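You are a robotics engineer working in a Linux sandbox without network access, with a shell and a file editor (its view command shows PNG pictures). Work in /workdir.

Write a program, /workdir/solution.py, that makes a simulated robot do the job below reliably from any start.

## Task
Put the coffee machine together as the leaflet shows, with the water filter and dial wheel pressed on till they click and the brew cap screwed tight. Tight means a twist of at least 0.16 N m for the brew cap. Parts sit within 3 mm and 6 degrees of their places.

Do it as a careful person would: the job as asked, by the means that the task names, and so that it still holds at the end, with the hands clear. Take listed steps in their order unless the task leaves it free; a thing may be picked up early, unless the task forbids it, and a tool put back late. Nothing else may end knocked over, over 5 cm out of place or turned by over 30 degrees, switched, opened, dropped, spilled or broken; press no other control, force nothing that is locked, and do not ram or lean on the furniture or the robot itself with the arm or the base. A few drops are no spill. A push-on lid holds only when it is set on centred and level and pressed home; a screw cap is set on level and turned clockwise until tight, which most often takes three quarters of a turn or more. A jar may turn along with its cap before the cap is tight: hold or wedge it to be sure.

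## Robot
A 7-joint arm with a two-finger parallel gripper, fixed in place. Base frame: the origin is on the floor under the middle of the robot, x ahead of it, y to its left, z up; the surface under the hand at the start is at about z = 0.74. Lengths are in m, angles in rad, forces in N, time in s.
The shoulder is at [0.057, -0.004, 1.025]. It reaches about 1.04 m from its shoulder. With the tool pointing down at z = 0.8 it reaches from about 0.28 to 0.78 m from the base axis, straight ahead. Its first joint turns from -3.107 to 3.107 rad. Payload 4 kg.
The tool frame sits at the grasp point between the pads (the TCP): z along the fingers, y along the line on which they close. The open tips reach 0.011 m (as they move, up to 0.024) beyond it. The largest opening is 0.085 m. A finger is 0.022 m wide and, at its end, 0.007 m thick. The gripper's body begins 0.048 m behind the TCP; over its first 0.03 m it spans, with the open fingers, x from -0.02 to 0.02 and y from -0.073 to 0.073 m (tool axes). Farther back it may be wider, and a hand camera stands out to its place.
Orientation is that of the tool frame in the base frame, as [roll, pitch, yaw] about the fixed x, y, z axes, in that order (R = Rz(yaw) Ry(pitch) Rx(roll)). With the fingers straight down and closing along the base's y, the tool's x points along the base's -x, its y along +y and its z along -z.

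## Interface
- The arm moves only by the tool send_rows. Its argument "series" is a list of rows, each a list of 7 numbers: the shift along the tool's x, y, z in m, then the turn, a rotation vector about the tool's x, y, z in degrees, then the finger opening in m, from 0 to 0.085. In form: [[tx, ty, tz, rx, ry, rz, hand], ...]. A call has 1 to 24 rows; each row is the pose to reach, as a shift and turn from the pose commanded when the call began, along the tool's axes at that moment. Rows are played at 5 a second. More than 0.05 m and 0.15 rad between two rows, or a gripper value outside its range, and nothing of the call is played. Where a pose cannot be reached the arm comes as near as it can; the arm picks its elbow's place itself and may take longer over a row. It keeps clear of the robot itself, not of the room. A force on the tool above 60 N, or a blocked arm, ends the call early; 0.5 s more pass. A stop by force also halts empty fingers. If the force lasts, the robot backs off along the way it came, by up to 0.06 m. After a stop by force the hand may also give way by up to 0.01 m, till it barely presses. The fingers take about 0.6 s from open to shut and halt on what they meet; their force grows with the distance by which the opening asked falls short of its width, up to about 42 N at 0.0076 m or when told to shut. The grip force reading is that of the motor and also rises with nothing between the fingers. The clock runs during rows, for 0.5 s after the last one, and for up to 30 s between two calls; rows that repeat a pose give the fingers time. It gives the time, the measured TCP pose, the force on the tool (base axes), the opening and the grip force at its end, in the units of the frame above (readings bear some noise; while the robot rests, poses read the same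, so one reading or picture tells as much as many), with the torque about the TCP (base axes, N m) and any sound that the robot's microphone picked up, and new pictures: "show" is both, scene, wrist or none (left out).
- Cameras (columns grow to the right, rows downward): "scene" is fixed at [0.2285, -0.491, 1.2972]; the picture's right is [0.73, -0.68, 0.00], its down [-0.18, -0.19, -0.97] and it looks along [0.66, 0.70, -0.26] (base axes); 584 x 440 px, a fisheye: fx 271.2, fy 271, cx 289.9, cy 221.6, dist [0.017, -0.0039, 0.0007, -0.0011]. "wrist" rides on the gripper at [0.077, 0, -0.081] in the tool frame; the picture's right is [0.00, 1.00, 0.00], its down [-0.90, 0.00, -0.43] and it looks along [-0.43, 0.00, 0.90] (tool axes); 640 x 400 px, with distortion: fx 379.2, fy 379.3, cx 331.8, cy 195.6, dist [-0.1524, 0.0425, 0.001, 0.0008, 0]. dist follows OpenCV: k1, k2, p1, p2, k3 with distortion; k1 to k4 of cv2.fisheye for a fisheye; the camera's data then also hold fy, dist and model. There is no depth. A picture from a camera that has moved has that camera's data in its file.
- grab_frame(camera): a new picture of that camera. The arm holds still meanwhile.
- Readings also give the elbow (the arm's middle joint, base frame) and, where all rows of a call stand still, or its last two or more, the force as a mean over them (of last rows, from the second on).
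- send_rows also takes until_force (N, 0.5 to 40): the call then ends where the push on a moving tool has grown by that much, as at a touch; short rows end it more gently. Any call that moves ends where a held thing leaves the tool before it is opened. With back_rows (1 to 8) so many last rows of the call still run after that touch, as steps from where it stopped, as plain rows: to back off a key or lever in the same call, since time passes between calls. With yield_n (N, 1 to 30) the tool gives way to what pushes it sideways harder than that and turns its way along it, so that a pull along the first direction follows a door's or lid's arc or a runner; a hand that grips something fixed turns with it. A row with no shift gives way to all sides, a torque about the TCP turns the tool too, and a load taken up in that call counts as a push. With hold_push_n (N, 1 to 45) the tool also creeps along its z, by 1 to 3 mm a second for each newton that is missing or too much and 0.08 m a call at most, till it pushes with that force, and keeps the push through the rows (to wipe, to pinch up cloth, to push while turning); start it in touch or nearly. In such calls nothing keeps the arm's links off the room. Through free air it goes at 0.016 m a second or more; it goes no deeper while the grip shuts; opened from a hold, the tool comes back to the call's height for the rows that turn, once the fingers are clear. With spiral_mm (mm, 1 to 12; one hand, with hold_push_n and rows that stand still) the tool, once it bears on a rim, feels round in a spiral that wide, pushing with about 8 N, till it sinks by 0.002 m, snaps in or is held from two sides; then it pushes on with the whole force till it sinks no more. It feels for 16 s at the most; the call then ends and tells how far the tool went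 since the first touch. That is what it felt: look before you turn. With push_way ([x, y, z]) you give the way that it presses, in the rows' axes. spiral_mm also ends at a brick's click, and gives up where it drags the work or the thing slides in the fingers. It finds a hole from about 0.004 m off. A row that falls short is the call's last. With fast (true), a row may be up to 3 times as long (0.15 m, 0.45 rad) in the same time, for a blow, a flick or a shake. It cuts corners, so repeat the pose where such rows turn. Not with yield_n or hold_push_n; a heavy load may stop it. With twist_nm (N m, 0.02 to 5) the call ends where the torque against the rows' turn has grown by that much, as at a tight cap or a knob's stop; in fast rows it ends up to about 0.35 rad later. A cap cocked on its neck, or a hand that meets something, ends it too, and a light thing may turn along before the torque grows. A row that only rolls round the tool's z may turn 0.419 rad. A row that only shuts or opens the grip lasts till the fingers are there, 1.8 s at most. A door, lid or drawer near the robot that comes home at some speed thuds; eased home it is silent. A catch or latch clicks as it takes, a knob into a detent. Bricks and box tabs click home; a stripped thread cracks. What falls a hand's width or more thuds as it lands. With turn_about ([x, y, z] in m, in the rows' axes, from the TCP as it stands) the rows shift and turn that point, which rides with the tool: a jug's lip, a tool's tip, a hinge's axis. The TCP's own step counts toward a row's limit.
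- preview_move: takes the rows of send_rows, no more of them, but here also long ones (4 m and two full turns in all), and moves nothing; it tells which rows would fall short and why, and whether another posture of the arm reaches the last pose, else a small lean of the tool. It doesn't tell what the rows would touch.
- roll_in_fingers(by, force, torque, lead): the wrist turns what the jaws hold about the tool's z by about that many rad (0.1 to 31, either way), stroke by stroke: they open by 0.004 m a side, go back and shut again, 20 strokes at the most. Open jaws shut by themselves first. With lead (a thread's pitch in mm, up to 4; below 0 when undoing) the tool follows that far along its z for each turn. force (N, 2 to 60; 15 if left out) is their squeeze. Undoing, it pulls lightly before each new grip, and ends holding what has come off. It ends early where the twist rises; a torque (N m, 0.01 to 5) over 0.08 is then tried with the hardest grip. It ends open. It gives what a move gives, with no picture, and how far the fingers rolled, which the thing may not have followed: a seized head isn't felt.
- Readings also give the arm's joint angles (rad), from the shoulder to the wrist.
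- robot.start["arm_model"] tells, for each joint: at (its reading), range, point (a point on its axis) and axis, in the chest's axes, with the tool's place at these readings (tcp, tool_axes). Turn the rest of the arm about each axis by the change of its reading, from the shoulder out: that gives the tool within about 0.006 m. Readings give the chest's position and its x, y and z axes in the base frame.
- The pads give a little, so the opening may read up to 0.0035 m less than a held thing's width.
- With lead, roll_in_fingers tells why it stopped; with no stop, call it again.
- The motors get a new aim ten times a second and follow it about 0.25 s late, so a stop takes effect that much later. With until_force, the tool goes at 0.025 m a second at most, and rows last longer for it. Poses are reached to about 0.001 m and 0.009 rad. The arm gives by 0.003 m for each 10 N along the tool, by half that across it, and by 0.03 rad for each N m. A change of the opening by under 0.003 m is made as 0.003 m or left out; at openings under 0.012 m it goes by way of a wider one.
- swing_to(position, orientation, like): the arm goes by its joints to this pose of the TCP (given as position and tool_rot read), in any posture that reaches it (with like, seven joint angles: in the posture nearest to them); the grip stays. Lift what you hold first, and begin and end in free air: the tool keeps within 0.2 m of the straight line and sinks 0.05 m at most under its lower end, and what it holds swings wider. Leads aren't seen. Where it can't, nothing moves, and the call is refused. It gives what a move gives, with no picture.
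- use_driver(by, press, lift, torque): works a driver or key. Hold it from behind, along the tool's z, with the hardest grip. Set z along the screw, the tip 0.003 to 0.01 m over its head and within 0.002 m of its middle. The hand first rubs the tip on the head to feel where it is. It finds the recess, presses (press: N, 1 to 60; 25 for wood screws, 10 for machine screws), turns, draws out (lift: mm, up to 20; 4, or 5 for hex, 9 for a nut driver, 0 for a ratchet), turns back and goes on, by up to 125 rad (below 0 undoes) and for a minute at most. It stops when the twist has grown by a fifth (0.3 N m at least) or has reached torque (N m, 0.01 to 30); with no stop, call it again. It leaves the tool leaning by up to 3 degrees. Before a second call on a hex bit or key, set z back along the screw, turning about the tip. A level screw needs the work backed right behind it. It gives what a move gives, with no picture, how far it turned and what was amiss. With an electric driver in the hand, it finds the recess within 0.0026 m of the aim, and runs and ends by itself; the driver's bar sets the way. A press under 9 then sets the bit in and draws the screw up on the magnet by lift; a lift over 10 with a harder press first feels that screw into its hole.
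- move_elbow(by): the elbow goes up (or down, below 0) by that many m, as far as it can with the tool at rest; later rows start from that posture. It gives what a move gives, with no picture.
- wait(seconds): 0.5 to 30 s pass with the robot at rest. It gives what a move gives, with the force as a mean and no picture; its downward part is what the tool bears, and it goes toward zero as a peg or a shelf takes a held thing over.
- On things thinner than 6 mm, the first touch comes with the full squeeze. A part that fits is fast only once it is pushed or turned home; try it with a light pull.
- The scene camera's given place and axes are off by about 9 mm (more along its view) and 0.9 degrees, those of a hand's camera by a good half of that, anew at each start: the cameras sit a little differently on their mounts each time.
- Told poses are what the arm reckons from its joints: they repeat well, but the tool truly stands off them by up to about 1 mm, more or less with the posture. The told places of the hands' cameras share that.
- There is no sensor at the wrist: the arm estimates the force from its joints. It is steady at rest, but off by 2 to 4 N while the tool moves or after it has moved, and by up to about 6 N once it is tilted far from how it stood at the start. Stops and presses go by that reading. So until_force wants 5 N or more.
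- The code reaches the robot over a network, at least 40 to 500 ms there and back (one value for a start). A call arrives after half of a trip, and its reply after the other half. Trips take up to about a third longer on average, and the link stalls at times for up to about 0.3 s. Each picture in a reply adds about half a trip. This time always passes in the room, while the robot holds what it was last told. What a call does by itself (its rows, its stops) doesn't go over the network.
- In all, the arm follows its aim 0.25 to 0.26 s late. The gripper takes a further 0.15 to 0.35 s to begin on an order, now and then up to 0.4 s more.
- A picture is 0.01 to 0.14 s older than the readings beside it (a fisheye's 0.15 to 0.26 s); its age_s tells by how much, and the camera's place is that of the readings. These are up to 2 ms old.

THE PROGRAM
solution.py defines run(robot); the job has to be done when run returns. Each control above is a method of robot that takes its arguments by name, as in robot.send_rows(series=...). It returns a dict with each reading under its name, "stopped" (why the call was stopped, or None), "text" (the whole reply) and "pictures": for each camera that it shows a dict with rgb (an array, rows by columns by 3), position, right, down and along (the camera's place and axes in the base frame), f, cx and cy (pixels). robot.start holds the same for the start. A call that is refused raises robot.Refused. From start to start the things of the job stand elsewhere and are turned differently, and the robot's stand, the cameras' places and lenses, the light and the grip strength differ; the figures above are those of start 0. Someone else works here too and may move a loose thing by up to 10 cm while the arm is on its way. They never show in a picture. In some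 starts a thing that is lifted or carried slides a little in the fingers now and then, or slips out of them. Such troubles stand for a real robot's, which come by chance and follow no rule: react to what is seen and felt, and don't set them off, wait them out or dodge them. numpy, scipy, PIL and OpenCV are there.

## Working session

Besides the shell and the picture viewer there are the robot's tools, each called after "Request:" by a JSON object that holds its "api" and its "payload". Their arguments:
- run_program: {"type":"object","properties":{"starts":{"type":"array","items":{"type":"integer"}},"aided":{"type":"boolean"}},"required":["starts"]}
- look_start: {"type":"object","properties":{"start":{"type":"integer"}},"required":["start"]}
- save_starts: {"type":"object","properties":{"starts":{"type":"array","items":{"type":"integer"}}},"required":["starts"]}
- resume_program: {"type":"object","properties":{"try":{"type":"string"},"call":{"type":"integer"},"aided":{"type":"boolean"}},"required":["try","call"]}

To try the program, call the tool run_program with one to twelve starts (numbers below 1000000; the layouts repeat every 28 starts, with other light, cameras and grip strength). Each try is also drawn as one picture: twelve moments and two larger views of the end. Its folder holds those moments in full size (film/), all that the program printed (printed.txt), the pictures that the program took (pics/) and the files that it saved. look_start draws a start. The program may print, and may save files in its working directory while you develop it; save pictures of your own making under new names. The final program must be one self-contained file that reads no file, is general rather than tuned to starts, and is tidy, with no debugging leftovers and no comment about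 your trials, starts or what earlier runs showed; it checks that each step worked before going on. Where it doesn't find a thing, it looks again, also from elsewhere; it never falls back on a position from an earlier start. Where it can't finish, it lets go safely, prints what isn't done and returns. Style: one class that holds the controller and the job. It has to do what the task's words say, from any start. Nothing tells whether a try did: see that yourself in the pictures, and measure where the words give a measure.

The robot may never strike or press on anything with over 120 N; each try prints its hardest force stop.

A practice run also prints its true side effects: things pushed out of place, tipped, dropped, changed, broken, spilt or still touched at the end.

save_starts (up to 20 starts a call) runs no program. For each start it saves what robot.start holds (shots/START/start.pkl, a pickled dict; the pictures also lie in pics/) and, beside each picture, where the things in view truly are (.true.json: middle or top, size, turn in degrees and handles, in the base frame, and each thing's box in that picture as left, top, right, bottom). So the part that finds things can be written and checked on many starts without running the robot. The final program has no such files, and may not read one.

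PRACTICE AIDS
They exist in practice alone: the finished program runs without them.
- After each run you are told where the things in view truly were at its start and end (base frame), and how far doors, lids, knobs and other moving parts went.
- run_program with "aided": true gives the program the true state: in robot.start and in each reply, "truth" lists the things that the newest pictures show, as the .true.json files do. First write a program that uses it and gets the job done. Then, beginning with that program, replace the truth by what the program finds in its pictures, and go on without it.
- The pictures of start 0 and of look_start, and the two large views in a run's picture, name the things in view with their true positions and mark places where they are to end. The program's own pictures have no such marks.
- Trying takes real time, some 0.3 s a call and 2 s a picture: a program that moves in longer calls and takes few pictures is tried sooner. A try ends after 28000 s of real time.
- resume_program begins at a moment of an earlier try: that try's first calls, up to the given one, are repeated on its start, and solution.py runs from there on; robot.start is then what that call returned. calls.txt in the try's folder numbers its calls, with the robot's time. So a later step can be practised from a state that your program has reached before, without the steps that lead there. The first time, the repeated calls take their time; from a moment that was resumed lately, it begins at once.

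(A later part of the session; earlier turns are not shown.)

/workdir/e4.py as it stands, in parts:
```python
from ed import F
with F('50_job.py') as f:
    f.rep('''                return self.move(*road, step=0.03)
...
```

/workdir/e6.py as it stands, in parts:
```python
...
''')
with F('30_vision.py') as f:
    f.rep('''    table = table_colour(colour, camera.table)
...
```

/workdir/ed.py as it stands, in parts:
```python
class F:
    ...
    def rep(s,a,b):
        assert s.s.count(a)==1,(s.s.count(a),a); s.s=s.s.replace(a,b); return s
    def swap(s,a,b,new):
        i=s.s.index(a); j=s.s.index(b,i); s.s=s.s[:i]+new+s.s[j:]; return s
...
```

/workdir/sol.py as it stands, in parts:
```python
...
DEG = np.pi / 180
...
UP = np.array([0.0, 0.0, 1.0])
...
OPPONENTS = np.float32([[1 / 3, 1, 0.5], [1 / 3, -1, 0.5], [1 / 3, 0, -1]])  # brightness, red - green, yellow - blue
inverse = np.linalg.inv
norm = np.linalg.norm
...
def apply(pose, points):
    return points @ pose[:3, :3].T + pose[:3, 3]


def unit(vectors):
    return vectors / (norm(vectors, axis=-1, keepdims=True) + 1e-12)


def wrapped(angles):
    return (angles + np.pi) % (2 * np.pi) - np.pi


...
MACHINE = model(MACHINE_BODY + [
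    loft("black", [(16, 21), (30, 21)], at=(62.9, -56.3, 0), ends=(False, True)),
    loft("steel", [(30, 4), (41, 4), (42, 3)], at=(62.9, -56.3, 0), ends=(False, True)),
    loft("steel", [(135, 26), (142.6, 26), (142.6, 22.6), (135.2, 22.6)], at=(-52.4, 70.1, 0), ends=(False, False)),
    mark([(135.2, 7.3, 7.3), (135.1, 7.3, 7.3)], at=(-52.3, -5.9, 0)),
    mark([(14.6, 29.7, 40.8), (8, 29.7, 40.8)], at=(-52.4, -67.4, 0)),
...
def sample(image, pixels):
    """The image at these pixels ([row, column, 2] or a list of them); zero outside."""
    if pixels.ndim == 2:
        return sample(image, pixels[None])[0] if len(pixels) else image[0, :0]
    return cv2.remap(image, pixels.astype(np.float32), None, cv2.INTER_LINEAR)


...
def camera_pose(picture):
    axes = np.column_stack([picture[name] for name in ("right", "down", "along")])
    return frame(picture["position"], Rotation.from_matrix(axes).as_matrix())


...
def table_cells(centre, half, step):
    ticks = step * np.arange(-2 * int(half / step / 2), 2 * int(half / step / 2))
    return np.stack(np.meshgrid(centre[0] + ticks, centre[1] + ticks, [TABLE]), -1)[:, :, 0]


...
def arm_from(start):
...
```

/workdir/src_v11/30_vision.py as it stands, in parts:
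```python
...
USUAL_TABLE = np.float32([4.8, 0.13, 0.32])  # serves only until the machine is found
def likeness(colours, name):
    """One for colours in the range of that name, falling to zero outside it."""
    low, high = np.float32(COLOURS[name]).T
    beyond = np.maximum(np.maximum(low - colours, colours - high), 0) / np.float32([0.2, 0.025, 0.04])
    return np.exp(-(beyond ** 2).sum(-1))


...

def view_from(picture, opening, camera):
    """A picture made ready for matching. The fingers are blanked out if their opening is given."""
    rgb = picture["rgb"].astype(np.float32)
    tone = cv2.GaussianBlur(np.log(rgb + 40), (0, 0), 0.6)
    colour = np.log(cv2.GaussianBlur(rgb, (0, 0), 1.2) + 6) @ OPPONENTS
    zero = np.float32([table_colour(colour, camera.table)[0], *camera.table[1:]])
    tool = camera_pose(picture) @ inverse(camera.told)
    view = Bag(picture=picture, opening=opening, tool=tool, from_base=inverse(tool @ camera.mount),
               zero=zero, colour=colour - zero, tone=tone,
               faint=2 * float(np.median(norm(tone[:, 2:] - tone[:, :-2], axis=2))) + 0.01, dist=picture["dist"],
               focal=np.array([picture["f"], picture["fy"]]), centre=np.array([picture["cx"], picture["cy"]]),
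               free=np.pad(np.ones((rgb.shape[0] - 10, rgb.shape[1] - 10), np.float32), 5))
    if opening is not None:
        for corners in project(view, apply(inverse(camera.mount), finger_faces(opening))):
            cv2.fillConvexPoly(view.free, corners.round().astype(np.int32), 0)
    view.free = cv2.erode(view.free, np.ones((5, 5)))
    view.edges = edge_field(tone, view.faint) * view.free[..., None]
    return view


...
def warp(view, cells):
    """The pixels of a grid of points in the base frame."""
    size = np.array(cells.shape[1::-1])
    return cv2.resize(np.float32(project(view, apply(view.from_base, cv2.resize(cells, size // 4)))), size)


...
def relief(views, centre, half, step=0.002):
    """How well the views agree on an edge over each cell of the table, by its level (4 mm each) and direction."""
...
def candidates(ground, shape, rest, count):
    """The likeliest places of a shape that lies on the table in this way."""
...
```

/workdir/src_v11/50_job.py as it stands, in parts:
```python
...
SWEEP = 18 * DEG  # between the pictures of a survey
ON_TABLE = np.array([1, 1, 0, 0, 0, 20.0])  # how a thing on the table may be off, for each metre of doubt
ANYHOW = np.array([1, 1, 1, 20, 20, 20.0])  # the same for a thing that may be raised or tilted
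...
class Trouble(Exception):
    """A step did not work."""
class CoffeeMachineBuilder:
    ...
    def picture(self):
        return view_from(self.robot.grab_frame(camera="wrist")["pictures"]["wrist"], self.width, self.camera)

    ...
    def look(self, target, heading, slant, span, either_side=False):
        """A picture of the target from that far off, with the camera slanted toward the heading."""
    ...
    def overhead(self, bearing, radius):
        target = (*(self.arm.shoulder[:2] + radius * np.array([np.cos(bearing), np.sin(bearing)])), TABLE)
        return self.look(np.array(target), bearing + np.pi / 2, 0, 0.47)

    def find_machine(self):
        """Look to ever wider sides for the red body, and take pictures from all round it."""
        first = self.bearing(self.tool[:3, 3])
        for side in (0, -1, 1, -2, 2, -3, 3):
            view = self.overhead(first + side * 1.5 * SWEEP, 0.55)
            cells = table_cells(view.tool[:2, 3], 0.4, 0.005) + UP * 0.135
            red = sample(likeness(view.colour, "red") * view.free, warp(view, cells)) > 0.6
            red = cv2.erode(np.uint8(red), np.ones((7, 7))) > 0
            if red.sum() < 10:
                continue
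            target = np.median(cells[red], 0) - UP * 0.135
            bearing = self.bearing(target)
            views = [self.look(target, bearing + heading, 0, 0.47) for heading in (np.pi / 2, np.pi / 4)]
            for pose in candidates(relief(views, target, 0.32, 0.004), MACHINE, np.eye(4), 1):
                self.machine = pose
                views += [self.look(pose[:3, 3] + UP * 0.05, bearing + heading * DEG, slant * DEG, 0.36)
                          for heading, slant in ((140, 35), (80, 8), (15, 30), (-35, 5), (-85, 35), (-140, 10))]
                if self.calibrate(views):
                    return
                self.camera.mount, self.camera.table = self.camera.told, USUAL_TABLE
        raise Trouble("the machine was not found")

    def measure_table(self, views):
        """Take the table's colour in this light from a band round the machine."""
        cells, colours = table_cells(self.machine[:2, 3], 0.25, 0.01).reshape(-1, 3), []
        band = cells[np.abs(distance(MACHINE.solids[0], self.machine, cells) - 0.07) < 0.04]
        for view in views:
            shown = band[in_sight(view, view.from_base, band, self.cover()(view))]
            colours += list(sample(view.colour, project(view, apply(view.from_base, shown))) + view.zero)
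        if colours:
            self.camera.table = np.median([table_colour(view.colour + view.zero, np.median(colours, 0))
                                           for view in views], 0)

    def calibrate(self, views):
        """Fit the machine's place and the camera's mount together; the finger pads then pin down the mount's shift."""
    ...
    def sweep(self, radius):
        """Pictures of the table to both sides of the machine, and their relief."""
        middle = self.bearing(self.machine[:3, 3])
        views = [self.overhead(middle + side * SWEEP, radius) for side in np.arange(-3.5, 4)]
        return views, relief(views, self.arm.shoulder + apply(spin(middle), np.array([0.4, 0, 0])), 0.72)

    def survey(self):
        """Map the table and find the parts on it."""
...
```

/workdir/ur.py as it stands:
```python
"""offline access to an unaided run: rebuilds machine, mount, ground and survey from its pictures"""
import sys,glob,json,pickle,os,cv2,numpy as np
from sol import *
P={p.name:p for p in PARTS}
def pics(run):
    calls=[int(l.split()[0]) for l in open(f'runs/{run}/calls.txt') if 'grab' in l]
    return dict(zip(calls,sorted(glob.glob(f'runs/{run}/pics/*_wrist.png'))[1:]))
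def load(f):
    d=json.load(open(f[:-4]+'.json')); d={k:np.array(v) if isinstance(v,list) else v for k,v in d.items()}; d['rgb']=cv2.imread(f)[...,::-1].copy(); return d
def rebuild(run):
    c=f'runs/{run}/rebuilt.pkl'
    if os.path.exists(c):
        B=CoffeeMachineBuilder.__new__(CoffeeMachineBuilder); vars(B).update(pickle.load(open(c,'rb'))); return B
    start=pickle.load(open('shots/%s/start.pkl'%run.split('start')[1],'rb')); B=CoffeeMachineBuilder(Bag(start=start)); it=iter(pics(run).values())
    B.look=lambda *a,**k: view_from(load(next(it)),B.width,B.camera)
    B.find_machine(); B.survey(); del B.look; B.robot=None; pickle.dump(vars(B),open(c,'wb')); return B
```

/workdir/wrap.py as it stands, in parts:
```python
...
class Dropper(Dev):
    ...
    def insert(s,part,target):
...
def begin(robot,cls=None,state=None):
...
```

```bash
cd /workdir; ls runs | tail -12; cat runs/038_start600/calls.txt | cut -c1-260; cat runs/038_start600/printed.txt; ls shots | wc -l; cat rd.py | head -40; ls shots/300 shots/300/pics; cat shots/300/pics/*scene*.true.json | head -40
```

```text
037_start23
038_start420
038_start449
038_start478
038_start507
038_start540
038_start571
038_start600
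038_start631
038_start662
038_start695
039_start600
1 2.6 s swing_to
2 2.7 s grab_frame
3 6.2 s send_rows
4 6.3 s grab_frame
5 9.9 s send_rows
6 10.9 s send_rows
the hand met something
Not done: capsule bin, drip cup, drip grid, dial wheel, water tank, water filter, tank lid, brew chamber, coffee capsule, brew cap, coffee spout.
126
"""layouts as the survey saw them, and the plans for them"""
from ur import *
import time
def layouts():
    out={}
    for d in sorted(glob.glob('runs/01[5-9]*')+glob.glob('runs/021*')):
        k=int(d.split('start')[1])%28
        if os.path.exists(d+'/rebuilt.pkl'): out[k]=d+'/rebuilt.pkl'
        elif glob.glob(d+'/state*.pkl'): out[k]=min(glob.glob(d+'/state*.pkl'),key=lambda s:int(s.split('state')[-1][:-4]))
    return dict(sorted(out.items()))
def get(f):
    B=CoffeeMachineBuilder.__new__(CoffeeMachineBuilder); vars(B).update(pickle.load(open(f,'rb'))); B.failures=Counter(); B.misses=[]; B.held=None; B.seated=[]; B.lost=None; return B
if __name__=='__main__':
    a,b=map(int,sys.argv[1].split('/')); R={}
    for k,f in list(layouts().items())[a::b]:
        B=get(f); R[k]=[]
        if len(B.places)<11: print(k,'incomplete'); continue
        for p in PARTS:
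            for _ in range(3):
                pl=B.plan(p)
                if not pl: print(k,p.name,'NO PLAN'); break
                R[k].append(Bag(name=p.name,plan=pl,places=dict(B.places),seated=[q.name for q in B.seated]))
                B.places[p.name]=pl.target.pose
                if pl.direct: break
            B.seated.append(p)
        print(k,len(R[k]),' '.join('%.1f'%r.plan.source.cost for r in R[k]),flush=True)
        pickle.dump(R[k],open(f'plans/{k}.pkl','wb'))
shots/300:
pics
start.pkl

shots/300/pics:
000_scene.json
000_scene.png
000_scene.true.json
000_wrist.json
000_wrist.png
000_wrist.true.json
{"time_s": 0.0, "things": [{"name": "coffee machine", "centre": [0.481, 0.05, 0.811], "size": [0.22, 0.232, 0.143], "yaw": -98.0, "tilt": 0, "foot_top_z": [0.74, 0.883], "box": [132, 220, 249, 308]}, {"name": "capsule bin", "centre": [0.358, 0.432, 0.762], "size": [0.056, 0.087, 0.045], "yaw": 166.0, "tilt": 0, "foot_top_z": [0.74, 0.785], "box": [281, 366, 318, 415]}, {"name": "drip cup", "centre": [0.619, 0.239, 0.756], "size": [0.058, 0.08, 0.032], "yaw": -105.0, "tilt": 0, "foot_top_z": [0.74, 0.772], "box": [128, 318, 177, 357]}, {"name": "drip grid", "centre": [0.407, 0.275, 0.747], "size": [0.058, 0.08, 0.014], "yaw": -138.0, "tilt": 0, "foot_top_z": [0.74, 0.754], "box": [225, 311, 272, 351]}, {"name": "water tank", "centre": [0.614, -0.366, 0.797], "size": [0.085, 0.058, 0.115], "yaw": -154.0, "tilt": 0, "foot_top_z": [0.74, 0.855], "box": [132, 148, 169, 191]}, {"name": "tank lid", "centre": [0.513, -0.176, 0.752], "size": [0.085, 0.058, 0.025], "yaw": 46.0, "tilt": 0, "foot_top_z": [0.74, 0.765], "box": [168, 196, 197, 218]}, {"name": "brew chamber", "centre": [0.488, 0.372, 0.764], "size": [0.044, 0.044, 0.048], "yaw": -62.0, "tilt": 0, "foot_top_z":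 [0.74, 0.788], "box": [206, 368, 236, 397]}, {"name": "coffee capsule", "centre": [0.61, 0.358, 0.755], "size": [0.032, 0.032, 0.03], "yaw": 88.0, "tilt": 0, "foot_top_z": [0.74, 0.77], "box": [153, 379, 176, 400]}, {"name": "coffee spout", "centre": [0.413, -0.368, 0.756], "size": [0.024, 0.078, 0.032], "yaw": -179.0, "tilt": 0, "foot_top_z": [0.74, 0.772], "box": [200, 157, 210, 174]}, {"name": "water filter", "centre": [0.383, -0.245, 0.758], "size": [0.036, 0.036, 0.099], "yaw": -50.0, "tilt": 90, "foot_top_z": [0.74, 0.776], "box": [207, 175, 233, 192]}, {"name": "brew cap", "centre": [0.71, 0.007, 0.766], "size": [0.06, 0.06, 0.052], "yaw": 131.0, "tilt": 0, "foot_top_z": [0.74, 0.792], "box": [105, 250, 132, 279]}, {"name": "dial wheel", "centre": [0.309, 0.049, 0.749], "size": [0.032, 0.032, 0.019], "yaw": 18.0, "tilt": 0, "foot_top_z": [0.74, 0.759], "box": [258, 236, 269, 248]}]}
```

```bash
cd /workdir; cat solution.py | head -20; ls runs/039_start600 | head; cat runs/039_start600/log.txt | cut -c1-300; grep -n -i "blocked\|refus" runs/039_start600/replies.txt | cut -c1-500; cat scn.py | head -40
cat > sc1.py <<'E'
import pickle,glob,json,numpy as np,cv2
from sol import *
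ims=[]
for d in sorted(glob.glob('shots/*'))[:12]:
    s=pickle.load(open(d+'/start.pkl','rb')); ims.append(cv2.resize(s['pictures']['scene']['rgb'],None,fx=.6,fy=.6,interpolation=cv2.INTER_AREA))
cv2.imwrite('a.png',np.vstack([np.hstack(ims[i:i+4]) for i in range(0,12,4)])[...,::-1])
E
python3 sc1.py
```

```text
import sys
sys.path.insert(0,'/workdir')
import wrap
def run(robot):
    B=wrap.begin(robot)
    try: B.find_machine()
    except wrap.Trouble as e: print(e)
calls.txt
film
film.png
log.txt
pics
printed.txt
replies.txt
solution.py
view2.pkl
view4.pkl
   5     6 REFUSED swing_to it found no way there; nothing moved {'position': [-0.25, 0.458, 1.109], 'like': [1.997, 0.66, -0.0, 0.762, -0.311, 1.791, 1.768], 'orientation': [3.142, -0.314, -2.46]}
   6    11   > send_rows stopped=stopped in row 16: the arm was blocked (arm near the robot's {} F [-1.1, 2.3, 0.0] at [-0.2184, 0.475, 1.1101]
   6    11 !! TROUBLE the hand met something in move < swing < go
44:stopped in row 16: the arm was blocked (arm near the robot's body); the commanded pose is now the measured one
import cv2,numpy as np,glob,sys
T=[]
for k in range(28):
    f=glob.glob(f'shots/{k}/pics/*scene.png')[0]; im=cv2.resize(cv2.imread(f),(292,220),interpolation=cv2.INTER_AREA); cv2.putText(im,str(k),(3,18),0,.6,(0,0,255),2); T.append(im)
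T+=[T[0]*0]*2
cv2.imwrite('a.png',np.vstack([np.hstack(T[i*6:i*6+6]) for i in range(5)]))
```

View /workdir/a.png

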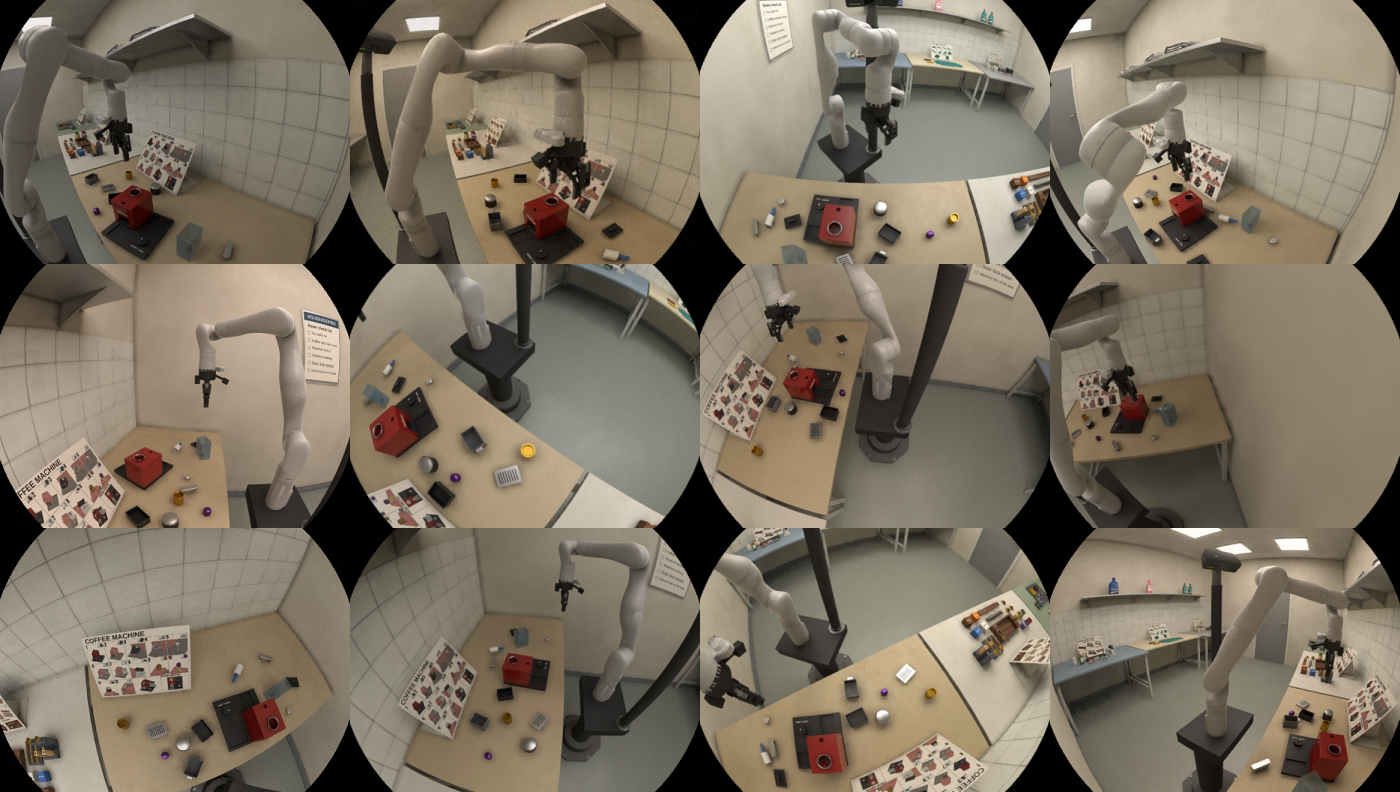

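```bash
cd /workdir; cat > sc2.py <<'E'
import pickle,glob,json,numpy as np,cv2
from sol import *
R=[]
for d in sorted(glob.glob('shots/*'),key=lambda d:int(d[6:])):
    s=pickle.load(open(d+'/start.pkl','rb')); arm=arm_from(s); pic=s['pictures']['scene']
    T=json.load(open(d+'/pics/000_scene.true.json'))['things']
    m=[t for t in T if t['name']=='coffee machine']
    br=lambda p: np.degrees(np.arctan2(*(np.array(p)-arm.shoulder)[1::-1]))
    cells=table_cells(arm.shoulder+(0.3,0,0),0.7,0.01)+UP*0.1
    pts=apply(inverse(camera_pose(pic)),cells)
    K=np.array([[pic['f'],0,pic['cx']],[0,pic['fy'],pic['cy']],[0,0,1]])
    if pic.get('model')!='fisheye': print(d,pic.get('model'))
    off=np.arctan2(norm(pts[...,:2],axis=2),pts[...,2])
    px=unit(pts[...,:2])*off[...,None]*pic['f']+(pic['cx'],pic['cy'])
    colour=np.log(cv2.GaussianBlur(pic['rgb'].astype(np.float32),(0,0),1.2)+6)@OPPONENTS
    c=sample(colour,px)
    red=np.clip(c[...,1]-0.35,0,0.4)*(c[...,2]>0)
    sc=cv2.GaussianBlur(red,(0,0),4); k=np.unravel_index(sc.argmax(),sc.shape); p=cells[k]
    b=[br(t['centre']) for t in T]
    if not m: print(d,'no machine',p,sc.max()); continue
    mb=br(m[0]['centre'])
    R.append((int(d[6:]),mb,br(p)-mb,norm((p-m[0]['centre'])[:2])*1e3,sc.max(),min(b),max(b),min(b)-mb,max(b)-mb,norm((np.array(m[0]['centre'])-arm.shoulder)[:2]),br(s['position'])))
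R=np.array(R); np.set_printoptions(precision=2,suppress=True,linewidth=150)
print(len(R)); print(R.min(0)); print(R.max(0)); print(R[np.argsort(-np.abs(R[:,2]))[:8]]); print(R[np.argsort(R[:,4])[:5]])
print(s['pictures']['scene'].keys())
E
python3 sc2.py
```

```text
126
[  0.   -17.43  -9.81  24.82   0.21 -57.2   38.73 -52.98  39.74   0.36 -56.42]
[917427.       55.55     17.45    115.6       0.38     18.36     95.29    -27.17     64.95      0.66    111.11]
[[    51.       -7.15     17.45    115.6       0.33    -39.99     57.63    -32.85     64.78      0.38    -36.93]
 [   331.       -7.16     14.07     97.58      0.33    -39.99     57.61    -32.83     64.77      0.38    -14.48]
 [   344.       16.2      13.09    112.7       0.32    -23.82     57.47    -40.01     41.28      0.49     76.47]
 [   337.      -17.39     12.53    102.37      0.36    -48.11     38.73    -30.72     56.13      0.46    -40.77]
 [    23.       -7.16     12.36     88.64      0.33    -40.01     57.64    -32.84     64.8       0.38    -33.19]
 [210420.       -8.7      11.63     79.67      0.37    -49.31     53.51    -40.62     62.21      0.37     -7.1 ]
 [   220.       -5.65     11.5     101.68      0.31    -50.15     48.85    -44.5      54.5       0.45    -36.19]
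 [   330.       -1.18     11.48    101.66      0.36    -48.24     59.25    -47.06     60.42      0.39     59.48]]
[[    10.       48.85      2.67     26.57      0.21     15.36     94.1     -33.48     45.25      0.48     83.77]
 [816626.      -15.02     -0.78    104.9       0.22    -52.68     49.9     -37.66     64.92      0.66    -38.05]
 [    18.       46.52      4.65     45.13      0.23      6.01     90.92    -40.51     44.4       0.51     63.99]
 [   326.       46.52      3.81     41.29      0.25      6.02     90.91    -40.5      44.38      0.51      0.76]
 [    19.       42.57      4.02     43.42      0.29      4.31     87.21    -38.26     44.64      0.48     61.14]]
dict_keys(['position', 'right', 'down', 'along', 'f', 'cx', 'cy', 'fy', 'dist', 'model', 'age_s', 'rgb'])
```

View /workdir/runs/039_start600/film.png

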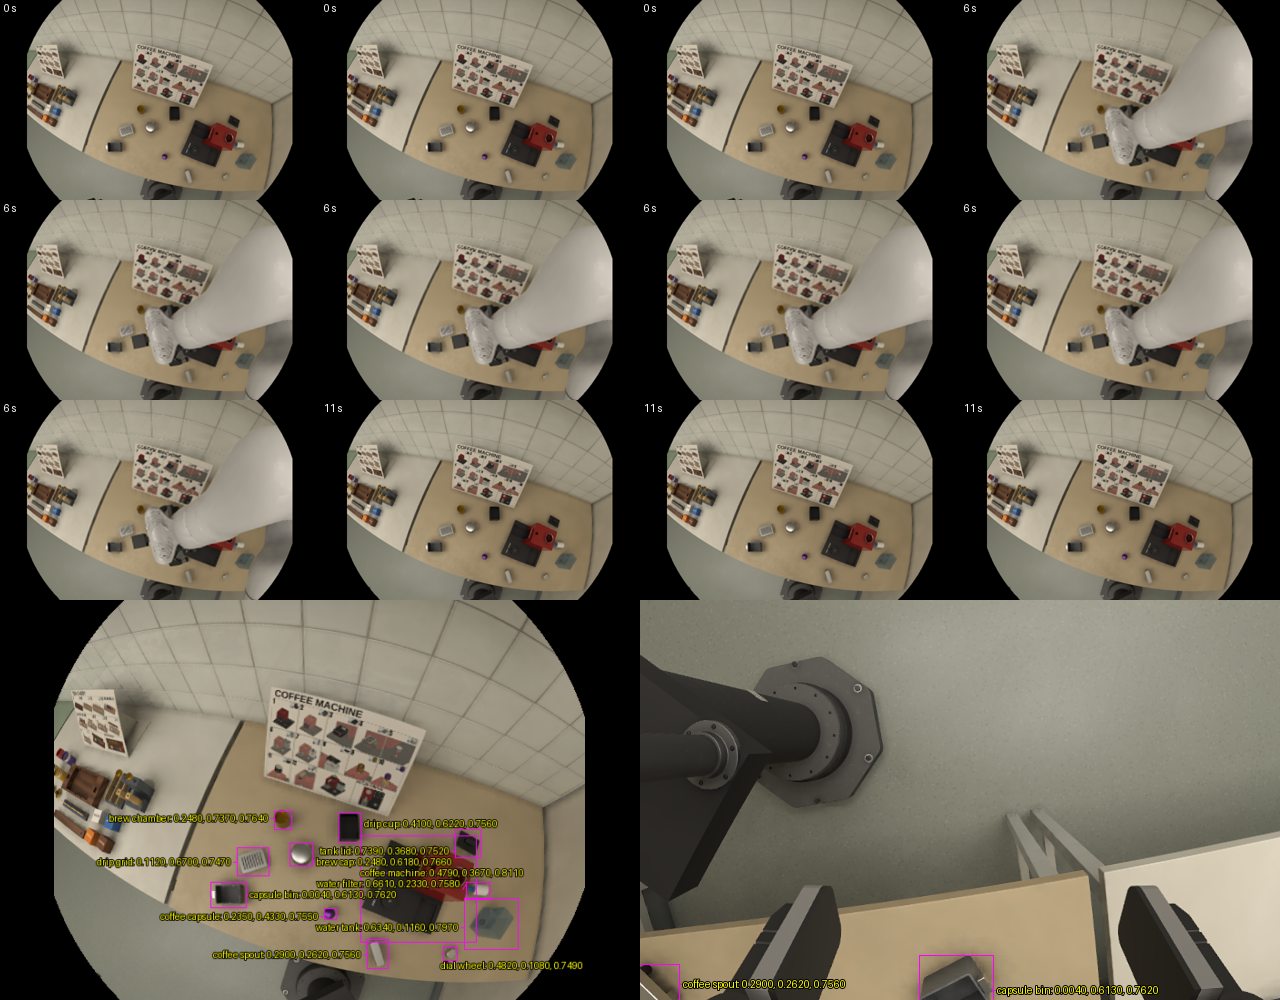

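```bash
cd /workdir; cat runs/039_start600/replies.txt | cut -c1-260 | head -70; ls runs/039_start600/pics; cat runs/039_start600/pics/*scene*.json | cut -c1-500; grep -l "robot's" runs/*/replies.txt | head -20; grep -h "REFUSED" runs/0[12]*/log.txt runs/03*/log.txt | cut -c1-200 | sed 's/^ *[0-9]* *[0-9]* //' | sort | cut -c1-170 | tail -30
```

```text
#1 swing_to {'position': [-0.00793772398200901, 0.5484357863133609, 1.1094826384992642], 'like': [1.5257824048857995, 0.6600420458457724, -2.7599820240203776e-17, 0.7616084799441849, -0.31143076733576625, 1.790979601755875, 1.7681419473505846], 'orientation': 
t: 2.6
position: [-0.0082, 0.5485, 1.1094]
tool_rot: [-3.14, -0.318, -2.93]
force: [-1.4, -2.3, -1.6]
moment: [0.32, -0.05, -0.28]
width: 0.0852
grasp_force: 0.0
joint angles: [1.503, 0.665, -0.052, 0.757, -0.283, 1.791, 1.756]
elbow: [0.083, 0.258, 1.3561]
chest position: [-0.0, -0.0, 1.0247]
chest axes: [[1.0, 0.0, 0.0], [0.0, 1.0, 0.0], [0.0, 0.0, 1.0]]
#2 grab_frame {'camera': 'wrist'}

#3 send_rows {'series': '14 rows last [-0.2325, -0.0824, -0.0765, -8.5108, -0.1954, 25.7497, 0.085]'}
t: 6.2
position: [0.2489, 0.5185, 1.11]
tool_rot: [3.138, -0.312, 2.88]
force: [-0.2, 2.7, -1.1]
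moment: [-0.49, 0.04, 0.12]
width: 0.0852
grasp_force: 0.1
joint angles: [1.072, 0.653, 0.051, 0.771, -0.339, 1.791, 1.787]
elbow: [0.187, 0.222, 1.359]
joints allow a turn about the tool's z of: [5.061, -1.396]
chest position: [-0.0, -0.0, 1.0247]
chest axes: [[1.0, 0.0, 0.0], [0.0, 1.0, 0.0], [0.0, 0.0, 1.0]]
#4 grab_frame {'camera': 'wrist'}

#6 send_rows {'series': '16 rows last [0.4431, -0.188, 0.1428, 16.8296, 0.2068, -51.3988, 0.085]'}
t: 10.7
position: [-0.2184, 0.475, 1.1101]
tool_rot: [-3.14, -0.309, -2.527]
force: [-1.1, 2.3, 0.0]
moment: [-0.24, 0.01, 0.18]
width: 0.0852
grasp_force: 0.1
joint angles: [1.808, 0.677, -0.335, 0.761, -0.101, 1.768, 1.662]
elbow: [0.0039, 0.2561, 1.3538]
joints allow a turn about the tool's z of: [0.349, -1.571]
chest position: [-0.0001, -0.0, 1.0247]
chest axes: [[1.0, 0.0001, 0.0], [-0.0001, 1.0, 0.0], [0.0, 0.0, 1.0]]
stops so far: 1
stopped in row 16: the arm was blocked (arm near the robot's body); the commanded pose is now the measured one
000_scene.json
000_scene.png
000_wrist.json
000_wrist.png
002_wrist.json
002_wrist.png
005_wrist.json
005_wrist.png
{"position": [0.2223, 0.5042, 1.4486], "right": [0.8706, -0.4921, 0.0], "down": [-0.4563, -0.8072, -0.3744], "along": [0.1843, 0.326, -0.9272], "f": 271.2, "cx": 289.9, "cy": 221.6, "fy": 271.0, "dist": [0.017, -0.0039, 0.0007, -0.0011], "model": "fisheye", "age_s": 0.245}
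runs/016_start9/replies.txt
runs/017_start35/replies.txt
runs/018_start32/replies.txt
runs/018_start36/replies.txt
runs/035_start300/replies.txt
runs/039_start600/replies.txt
REFUSED swing_to it found no way there; nothing moved {'position': [0.129, 0.352, 0.995], 'like': [1.705, 0.347, -0.0, 1.72, 0.391, 1.372, 0.831], 'orientation': [3.142, 
REFUSED swing_to it found no way there; nothing moved {'position': [0.131, 0.346, 0.995], 'like': [1.702, 0.334, -0.0, 1.739, 0.393, 1.365, 0.831], 'orientation': [3.142,
REFUSED swing_to it found no way there; nothing moved {'position': [0.135, 0.442, 0.965], 'like': [1.71, 0.326, -0.0, 1.865, 0.589, 0.909, 1.477], 'orientation': [-3.142,
REFUSED swing_to it found no way there; nothing moved {'position': [0.136, 0.444, 0.965], 'like': [1.706, 0.33, -0.0, 1.858, 0.588, 0.911, 1.479], 'orientation': [-3.142,
REFUSED swing_to it found no way there; nothing moved {'position': [0.137, 0.353, 0.995], 'like': [1.685, 0.346, 0.0, 1.721, 0.397, 1.366, 0.845], 'orientation': [3.142, 
REFUSED swing_to it found no way there; nothing moved {'position': [0.139, 0.422, 0.965], 'like': [1.712, 0.3, -0.0, 1.904, 0.59, 0.924, 1.42], 'orientation': [-3.142, 0.
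REFUSED swing_to it found no way there; nothing moved {'position': [0.147, 0.468, 0.995], 'like': [1.855, 0.353, -0.0, 1.931, 0.999, 0.972, 1.118], 'orientation': [-3.142
REFUSED swing_to it found no way there; nothing moved {'position': [0.163, 0.56, 0.982], 'like': [1.858, 0.852, -0.0, 1.274, 0.983, 1.516, -2.186], 'orientation': [3.142,
REFUSED swing_to it found no way there; nothing moved {'position': [0.19, 0.485, 0.979], 'like': [1.882, 0.417, 0.807, 1.739, -0.461, 0.851, -2.724], 'orientation': [3.14
REFUSED swing_to it found no way there; nothing moved {'position': [0.216, 0.553, 0.983], 'like': [1.622, 0.997, -0.0, 0.739, 0.663, 1.837, 1.032], 'orientation': [3.142,
REFUSED swing_to it found no way there; nothing moved {'position': [0.219, 0.502, 0.979], 'like': [1.765, 0.458, 0.736, 1.66, -0.454, 0.874, -2.747], 'orientation': [3.14
REFUSED swing_to it found no way there; nothing moved {'position': [0.239, 0.503, 0.995], 'like': [1.722, 0.455, 0.731, 1.602, -0.428, 0.927, -2.786], 'orientation': [3.1
REFUSED swing_to it found no way there; nothing moved {'position': [0.245, 0.428, 0.995], 'like': [1.891, 0.346, 0.968, 1.813, -0.445, 0.871, -2.713], 'orientation': [3.1
REFUSED swing_to it found no way there; nothing moved {'position': [0.249, -0.015, 0.965], 'like': [-0.602, -0.195, 0.0, 2.369, -0.363, 1.04, 1.9], 'orientation': [3.142,
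REFUSED swing_to it found no way there; nothing moved {'position': [0.259, -0.123, 1.007], 'like': [-0.96, -0.222, 0.0, 2.233, -0.347, 1.077, 1.479], 'orientation': [3.14
REFUSED swing_to it found no way there; nothing moved {'position': [0.28, 0.004, 0.965], 'like': [-0.429, -0.178, 0.0, 2.357, -0.385, 0.949, 1.639], 'orientation': [3.142
REFUSED swing_to it found no way there; nothing moved {'position': [0.286, 0.239, 0.965], 'like': [-0.783, -0.255, -1.309, 2.234, -0.528, 0.759, -2.414], 'orientation': [
REFUSED swing_to it found no way there; nothing moved {'position': [0.292, 0.258, 0.965], 'like': [2.241, 0.256, 1.667, 2.193, -0.518, 0.747, -2.489], 'orientation': [3.1
REFUSED swing_to it found no way there; nothing moved {'position': [0.294, 0.248, 0.965], 'like': [2.248, 0.255, 1.719, 2.206, -0.539, 0.76, -2.402], 'orientation': [3.14
REFUSED swing_to it found no way there; nothing moved {'position': [0.295, 0.259, 0.965], 'like': [2.213, 0.256, 1.644, 2.186, -0.522, 0.749, -2.479], 'orientation': [-3.
REFUSED swing_to it found no way there; nothing moved {'position': [0.295, 0.338, 1.002], 'like': [1.686, 0.341, 0.963, 1.748, -0.329, 1.126, -2.809], 'orientation': [3.1
REFUSED swing_to it found no way there; nothing moved {'position': [0.297, 0.285, 1.007], 'like': [2.324, 0.247, 1.692, 2.041, -0.404, 0.871, -2.712], 'orientation': [-3.
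REFUSED swing_to it found no way there; nothing moved {'position': [0.298, 0.259, 0.965], 'like': [2.186, 0.257, 1.627, 2.182, -0.527, 0.751, -2.466], 'orientation': [3.1
REFUSED swing_to it found no way there; nothing moved {'position': [0.358, -0.082, 1.017], 'like': [-0.573, -0.282, -0.0, 2.349, -0.507, 0.662, -2.204], 'orientation': [3
REFUSED swing_to it found no way there; nothing moved {'position': [0.401, 0.355, 0.983], 'like': [1.256, 0.574, -0.0, 1.593, 0.803, 1.292, 1.002], 'orientation': [3.142,
REFUSED swing_to it found no way there; nothing moved {'position': [0.403, -0.254, 0.986], 'like': [-1.109, 0.806, -0.0, 1.355, -0.698, 1.79, 2.477], 'orientation': [3.14
REFUSED swing_to it found no way there; nothing moved {'position': [0.443, -0.317, 0.984], 'like': [-1.145, 0.533, -0.0, 1.666, -0.854, 1.203, 2.101], 'orientation': [3.1
REFUSED swing_to it found no way there; nothing moved {'position': [0.483, -0.295, 1.007], 'like': [-0.628, 0.947, -0.0, 0.585, -0.036, 2.042, -0.08], 'orientation': [3.1
REFUSED swing_to it found no way there; nothing moved {'position': [0.536, 0.124, 0.982], 'like': [-0.221, 0.846, -0.0, 1.285, -0.826, 1.702, 2.338], 'orientation': [3.14
REFUSED swing_to it found no way there; nothing moved {'position': [0.613, 0.427, 0.981], 'like': [0.694, 0.929, 0.0, 0.612, 0.083, 1.447, 2.647], 'orientation': [3.142, 
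```

Request:
{"api": "save_starts", "payload": {"starts": [600]}}

```text
shots/600: start.pkl, pics/000_scene.true.json, pics/000_wrist.true.json
```

```bash
cd /workdir; for r in 016_start9 017_start35 018_start32 018_start36 035_start300; do echo == $r; grep -B14 "robot's" runs/$r/replies.txt | grep -E "^#|joint angles|elbow|robot's|^position" | cut -c1-230; done 2>&1 | head -70
python3 - <<'E'
import re,glob,numpy as np
# largest elbow bearings reached in aided runs
out=[]
for f in glob.glob('runs/0[23]*/replies.txt'):
    t=open(f).read(); E=np.array([eval(x) for x in re.findall(r'^elbow: (\[.*\])',t,re.M)])
    if not len(E): continue
    d=E-(0.057,-0.004,1.025); b=np.degrees(np.arctan2(d[:,1],d[:,0])); r=np.hypot(d[:,0],d[:,1])
    ok=r>0.15
    if ok.any():
        k=np.argmax(np.where(ok,b,-999)); out.append((b[k],r[k],f.split('/')[1],E[k]))
for o in sorted(out,key=lambda o:-o[0])[:25]: print('%.0f %.2f'%o[:2],*o[2:])
E
```

```text
== 016_start9
joint angles: [-0.459, -0.284, 0.024, 2.272, 0.037, 0.84, -0.096]
elbow: [-0.048, 0.048, 1.4291]
#560 send_rows {'series': '3 rows last [-0.0159, -0.0001, 0.0483, 0.0123, 0.0089, -0.3189, 0.085]'}
position: [0.2919, -0.1292, 1.0072]
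joint angles: [-0.459, -0.284, 0.023, 2.271, 0.038, 0.841, -0.096]
elbow: [-0.0479, 0.0469, 1.429]
out of reach, approached as far as the arm can: row 1 (row 1: the arm would meet the robot's body; short by 0.025 m and 0.0 rad)
== 017_start35
#43 send_rows {'series': '3 rows last [-0.0177, 0.0001, -0.0351, 0.0, 0.0, 0.0, 0.085]'}
position: [0.0721, 0.5138, 0.9375]
joint angles: [1.71, 0.335, 0.222, 1.967, -0.244, 0.387, -2.901]
elbow: [0.0459, 0.1389, 1.422]
stopped in row 2: the arm was blocked (arm near the robot's body); the commanded pose is now the measured one
== 018_start32
#1137 send_rows {'series': '7 rows last [0.0204, 0.0004, -0.0206, 0.1913, 0.4029, -0.364, 0.0]', 'until_force': 15}
position: [0.2951, 0.4914, 0.8016]
joint angles: [1.459, 1.157, 0.023, 0.998, 0.583, 1.529, -2.393]
elbow: [0.1081, 0.3821, 1.194]
#1138 preview_move {'series': '20 rows last [-0.0922, 0.0097, -0.049, 0.0799, -14.5333, 170.0136, 0.0]'}
would fall short: row 18, 19, 20 (row 18: the arm would meet the robot's body; short by 0.002 m and 1.868 rad; another posture of the arm reaches the last pose)
== 018_start36
#2033 send_rows {'series': '7 rows last [0.0206, -0.0006, -0.0216, -0.1653, -0.2305, -0.1194, 0.0]', 'until_force': 15}
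position: [0.3834, 0.3612, 0.8027]
joint angles: [1.302, 0.929, 0.052, 1.587, 0.773, 1.112, -2.484]
elbow: [0.1551, 0.3229, 1.277]
#2034 preview_move {'series': '19 rows last [0.0023, -0.0064, 0.0223, 0.0481, -9.4891, 172.6729, 0.0]'}
would fall short: row 17, 18, 19 (row 17: the arm would meet the robot's body; short by 0.0 m and 1.274 rad; another posture of the arm reaches the last pose)
== 035_start300
elbow: [0.2089, 0.3549, 1.1939]
#353 send_rows {'series': '8 rows last [0.1535, -0.0138, -0.0869, -0.0, -0.0, -0.0, 0.085]'}
position: [0.3176, 0.3126, 0.8614]
joint angles: [1.953, 0.805, 0.483, 2.421, 1.712, 0.709, 3.063]
elbow: [-0.048, 0.286, 1.3141]
out of reach, approached as far as the arm can: row 4 (row 4: the arm would meet the robot's body; short by 0.016 m and 0.0 rad)
172 0.19 024_start36 [-0.1281  0.0219  1.4009]
111 0.29 035_start87317 [-0.0471  0.266   1.3331]
110 0.31 035_start300 [-0.048   0.286   1.3141]
109 0.29 035_start346 [-0.0358  0.268   1.3351]
108 0.34 025_start110 [-0.0492  0.324   1.2712]
104 0.39 035_start304 [-0.0411  0.3771  1.1831]
102 0.37 033_start203 [-0.019   0.3551  1.236 ]
102 0.27 039_start600 [0.0039 0.2561 1.3538]
101 0.35 033_start320 [-0.0091  0.3421  1.2599]
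101 0.36 033_start199 [-0.0102  0.3511  1.246 ]
101 0.25 033_start87317 [0.0112 0.2401 1.367 ]
101 0.26 024_start54 [0.01  0.247 1.362]
96 0.21 025_start102 [0.0352 0.2021 1.3931]
95 0.35 024_start46 [0.029  0.348  1.2601]
91 0.18 033_start333 [0.0529 0.1779 1.4061]
90 0.27 036_start199 [0.058  0.2681 1.3489]
89 0.27 032_start199 [0.061  0.2691 1.3489]
89 0.27 037_start199 [0.061  0.2681 1.3489]
88 0.26 032_start203 [0.066  0.257  1.3583]
86 0.15 025_start111 [0.067  0.1499 1.4182]
84 0.27 032_start318 [0.0842 0.2691 1.347 ]
84 0.20 025_start101 [0.0768 0.193  1.3991]
84 0.28 032_start312 [0.085 0.272 1.345]
83 0.16 033_start307 [0.0759 0.158  1.414 ]
80 0.22 024_start49 [0.093  0.2111 1.3869]
```

```bash
cd /workdir; python3 - <<'E'
from ed import F
with F('30_vision.py') as f:
    f.rep('''def view_from(picture, opening, camera):''','''def colours_of(picture):
    return np.log(cv2.GaussianBlur(picture["rgb"].astype(np.float32), (0, 0), 1.2) + 6) @ OPPONENTS


def reddest(picture, cells):
    """The cell of a grid round which a fisheye's picture shows the most red."""
    rays = apply(inverse(camera_pose(picture)), cells)
    off_axis = np.arctan2(norm(rays[..., :2], axis=2, keepdims=True), rays[..., 2:])
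    pixels = unit(rays[..., :2]) * off_axis * picture["f"] + (picture["cx"], picture["cy"])
    _, red, yellow = cv2.split(sample(colours_of(picture), pixels))
    return cells.reshape(-1, 3)[cv2.GaussianBlur(np.clip(red - 0.35, 0, 0.4) * (yellow > 0), (0, 0), 4).argmax()]


def view_from(picture, opening, camera):''')
    f.rep('''    rgb = picture["rgb"].astype(np.float32)
    tone = cv2.GaussianBlur(np.log(rgb + 40), (0, 0), 0.6)
    colour = np.log(cv2.GaussianBlur(rgb, (0, 0), 1.2) + 6) @ OPPONENTS
''','''    rgb, colour = picture["rgb"].astype(np.float32), colours_of(picture)
    tone = cv2.GaussianBlur(np.log(rgb + 40), (0, 0), 0.6)
''')
with F('50_job.py') as f:
    f.rep('''ON_TABLE = np.array''','''SIDEMOST = 105 * DEG  # the bearing beyond which the arm comes near the robot's own body
ON_TABLE = np.array''')
    f.swap('''    def find_machine(self):''','''    def measure_table(self, views):''','''    def find_machine(self):
        """Look for the red body where the scene camera suggests it, and then to ever wider sides."""
        cells = table_cells(self.arm.shoulder + (0.3, 0, 0), 0.7, 0.01) + UP * 0.1
        first = self.bearing(reddest(self.robot.start["pictures"]["scene"], cells))
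        bearings = wrapped(first + 1.5 * SWEEP * np.array([0, -1, 1, 0, -2, 2, -3, 3, -4, 4]))
        for bearing in bearings[np.abs(bearings) < SIDEMOST]:
            with suppress(Trouble):
                if self.measure_machine(self.overhead(bearing, 0.55)):
                    return
        raise Trouble("the machine was not found")

    def measure_machine(self, view):
        """Take pictures from all round the red thing in this view, if any. Returns whether it is the machine."""
        cells = table_cells(view.tool[:2, 3], 0.4, 0.005) + UP * 0.135
        red = sample(likeness(view.colour, "red") * view.free, warp(view, cells)) > 0.6
        red = cv2.erode(np.uint8(red), np.ones((7, 7))) > 0
        if red.sum() < 10:
            return False
        target = np.median(cells[red], 0) - UP * 0.135
        bearing = self.bearing(target)
        views = [self.look(target, bearing + heading, 0, 0.47) for heading in (np.pi / 2, np.pi / 4)]
        for pose in candidates(relief(views, target, 0.32, 0.004), MACHINE, np.eye(4), 1):
            self.machine = pose
            for heading, slant in ((140, 35), (80, 8), (15, 30), (-35, 5), (-85, 35), (-140, 10)):
                with suppress(Trouble):
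                    views.append(self.look(pose[:3, 3] + UP * 0.05, bearing + heading * DEG, slant * DEG, 0.36))
            if self.calibrate(views):
                return True
            self.camera.mount, self.camera.table = self.camera.told, USUAL_TABLE
        return False

''')
    f.rep('''        middle = self.bearing(self.machine[:3, 3])
        views = [self.overhead(middle + side * SWEEP, radius) for side in np.arange(-3.5, 4)]
''','''        sides, views = SWEEP * np.arange(-3.5, 4), []
        middle = np.clip(self.bearing(self.machine[:3, 3]), -SIDEMOST - sides[0], SIDEMOST - sides[-1])
        for side in sides:
            with suppress(Trouble):
                views.append(self.overhead(middle + side, radius))
''')
E
python3 build.py; grep -n '.\{121,\}' sol.py
cat > sc3.py <<'E'
import pickle,glob,json,numpy as np,cv2
from sol import *
R=[]
for d in sorted(glob.glob('shots/*'),key=lambda d:int(d[6:])):
    s=pickle.load(open(d+'/start.pkl','rb')); arm=arm_from(s); pic=s['pictures']['scene']
    m=[t for t in json.load(open(d+'/pics/000_scene.true.json'))['things'] if t['name']=='coffee machine'][0]
    br=lambda p: np.degrees(np.arctan2(*(np.array(p)-arm.shoulder)[1::-1]))
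    p=reddest(pic,table_cells(arm.shoulder + (0.3, 0, 0), 0.7, 0.01) + UP * 0.1)
    R.append((int(d[6:]),br(m['centre']),br(p)-br(m['centre']),br(s['position']),br(s['position'])-br(m['centre']),norm((np.array(s['position'])-arm.shoulder)[:2]),s['position'][2],*s['tool_rot'][1:],*s['joint angles']))
R=np.array(R); np.set_printoptions(precision=2,suppress=True,linewidth=170)
print(R.min(0)); print(R.max(0)); print(R[np.argsort(-np.abs(R[:,4]))[:10]]); print(R[np.argsort(R[:,6])[:5]]); print(R[np.argsort(R[:,5])[:5]]); print(R[np.argsort(-R[:,5])[:5]])
E
python3 sc3.py
```

```text
[  0.   -17.43  -9.81 -56.42 -45.77   0.32   1.03  -0.    -3.14  -0.87  -0.77  -1.63   1.13  -0.57   1.28  -2.87]
[917427.       55.55     17.45    111.11     65.59      0.5       1.14      0.        3.14      2.29      0.87      1.67      1.68      0.87      1.76      2.71]
[[ 222.     45.51    5.67  111.11   65.59    0.39    1.08    0.      3.14    1.23    0.33   -0.98    1.5     0.28    1.46    0.93]
 [  45.    -13.6     7.26   51.16   64.76    0.42    1.12    0.     -3.14    0.91    0.24    0.03    1.34   -0.01    1.55    2.26]
 [ 600.     41.21   -1.66  102.03   60.82    0.38    1.1     0.     -3.14    1.62    0.18   -0.19    1.49    0.03    1.48    1.33]
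 [ 330.     -1.18   11.48   59.48   60.66    0.44    1.08   -0.      3.14    1.04    0.3     0.01    1.38   -0.      1.46    2.11]
 [ 344.     16.2    13.09   76.47   60.28    0.36    1.11    0.      3.14    1.32    0.1    -0.01    1.53    0.      1.5     1.81]
 [ 335.      2.55    0.51   62.1    59.54    0.43    1.03    0.     -3.14    1.07    0.3    -0.01    1.54    0.      1.29    2.06]
 [ 338.    -11.64    9.04   47.57   59.21    0.33    1.12    0.      3.14    0.83    0.04    0.      1.58    0.      1.51    2.31]
 [  54.     45.51    6.86  103.71   58.2     0.39    1.09    0.      3.14    1.5     0.2    -0.38    1.52    0.07    1.43    1.25]
 [8708.     -8.71   10.14   49.13   57.85    0.33    1.13    0.     -3.14    0.84    0.05   -0.01    1.54    0.      1.55    2.29]
 [  26.     45.54    4.28  103.15   57.62    0.39    1.12    0.     -3.14    1.55    0.18   -0.31    1.42    0.06    1.54    1.29]]
[[306.    45.51   3.58  91.56  46.06   0.46   1.03   0.     3.14   1.57   0.37  -0.03   1.45   0.01   1.32   1.54]
 [ 50.    -1.19   6.39   2.04   3.23   0.4    1.03   0.    -3.14  -0.73   0.45  -1.13   1.61   0.41   1.35   2.69]
 [ 52.    -5.63   8.57  29.82  35.45   0.49   1.03  -0.     3.14   0.27   0.48  -0.41   1.32   0.19   1.38   2.47]
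 [309.   -17.43   9.99 -32.5  -15.07   0.49   1.03   0.    -3.14  -0.28   0.47   0.47   1.33  -0.21   1.39  -2.4 ]
 [310.   -11.63   9.09  -4.81   6.83   0.46   1.03   0.     3.14  -0.79   0.87  -1.58   1.41   0.87   1.68   2.48]]
[[614324.       48.63      2.38     29.91    -18.72      0.32      1.13      0.       -3.14      0.35      0.03     -0.17      1.57      0.        1.54      2.62]
 [    55.        2.59      5.84     33.47     30.88      0.32      1.13      0.        3.14      0.44      0.03     -0.15      1.57      0.        1.54      2.56]
 [   338.      -11.64      9.04     47.57     59.21      0.33      1.12      0.        3.14      0.83      0.04      0.        1.58      0.        1.51      2.31]
 [  8708.       -8.71     10.14     49.13     57.85      0.33      1.13      0.       -3.14      0.84      0.05     -0.01      1.54      0.        1.55      2.29]
 [   321.       35.92     -4.49     55.24     19.32      0.34      1.11      0.        3.14      0.95      0.06     -0.01      1.58      0.        1.5       2.18]]
[[ 43413.       35.93     -9.36     41.55      5.62      0.5       1.06      0.        3.14      0.7       0.46     -0.03      1.23      0.01      1.46      2.41]
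 [  6406.       -1.16      7.8     -28.63    -27.47      0.5       1.03      0.       -3.14     -0.11      0.5       0.66      1.32     -0.3       1.42     -2.39]
 [816626.      -15.02     -0.78    -38.05    -23.03      0.5       1.04      0.       -3.14     -0.43      0.47      0.39      1.31     -0.18      1.4      -2.33]
 [    51.       -7.15     17.45    -36.93    -29.78      0.49      1.05      0.       -3.14     -0.4       0.46      0.4       1.28     -0.17      1.44     -2.35]
 [   318.       48.85      1.78     36.87    -11.99      0.49      1.03      0.        3.14      0.52      0.47     -0.2       1.3       0.09      1.38      2.43]]
```

```bash
cd /workdir; python3 - <<'E'
from ed import F
with F('50_job.py') as f:
    f.rep('''                views.append(self.overhead(middle + side, radius))
''','''                views.append(self.overhead(middle + side, radius))
        if not views:
            raise Trouble("the arm cannot get over the table")
''')
E
python3 build.py; cat > solution.py <<'E'
import sys
sys.path.insert(0,'/workdir')
import wrap
wrap.KEEP=False
def run(robot):
    B=wrap.begin(robot)
    try: B.find_machine(); B.survey()
    except wrap.Trouble as e: print(e)
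E
```

```text
(no output)
```

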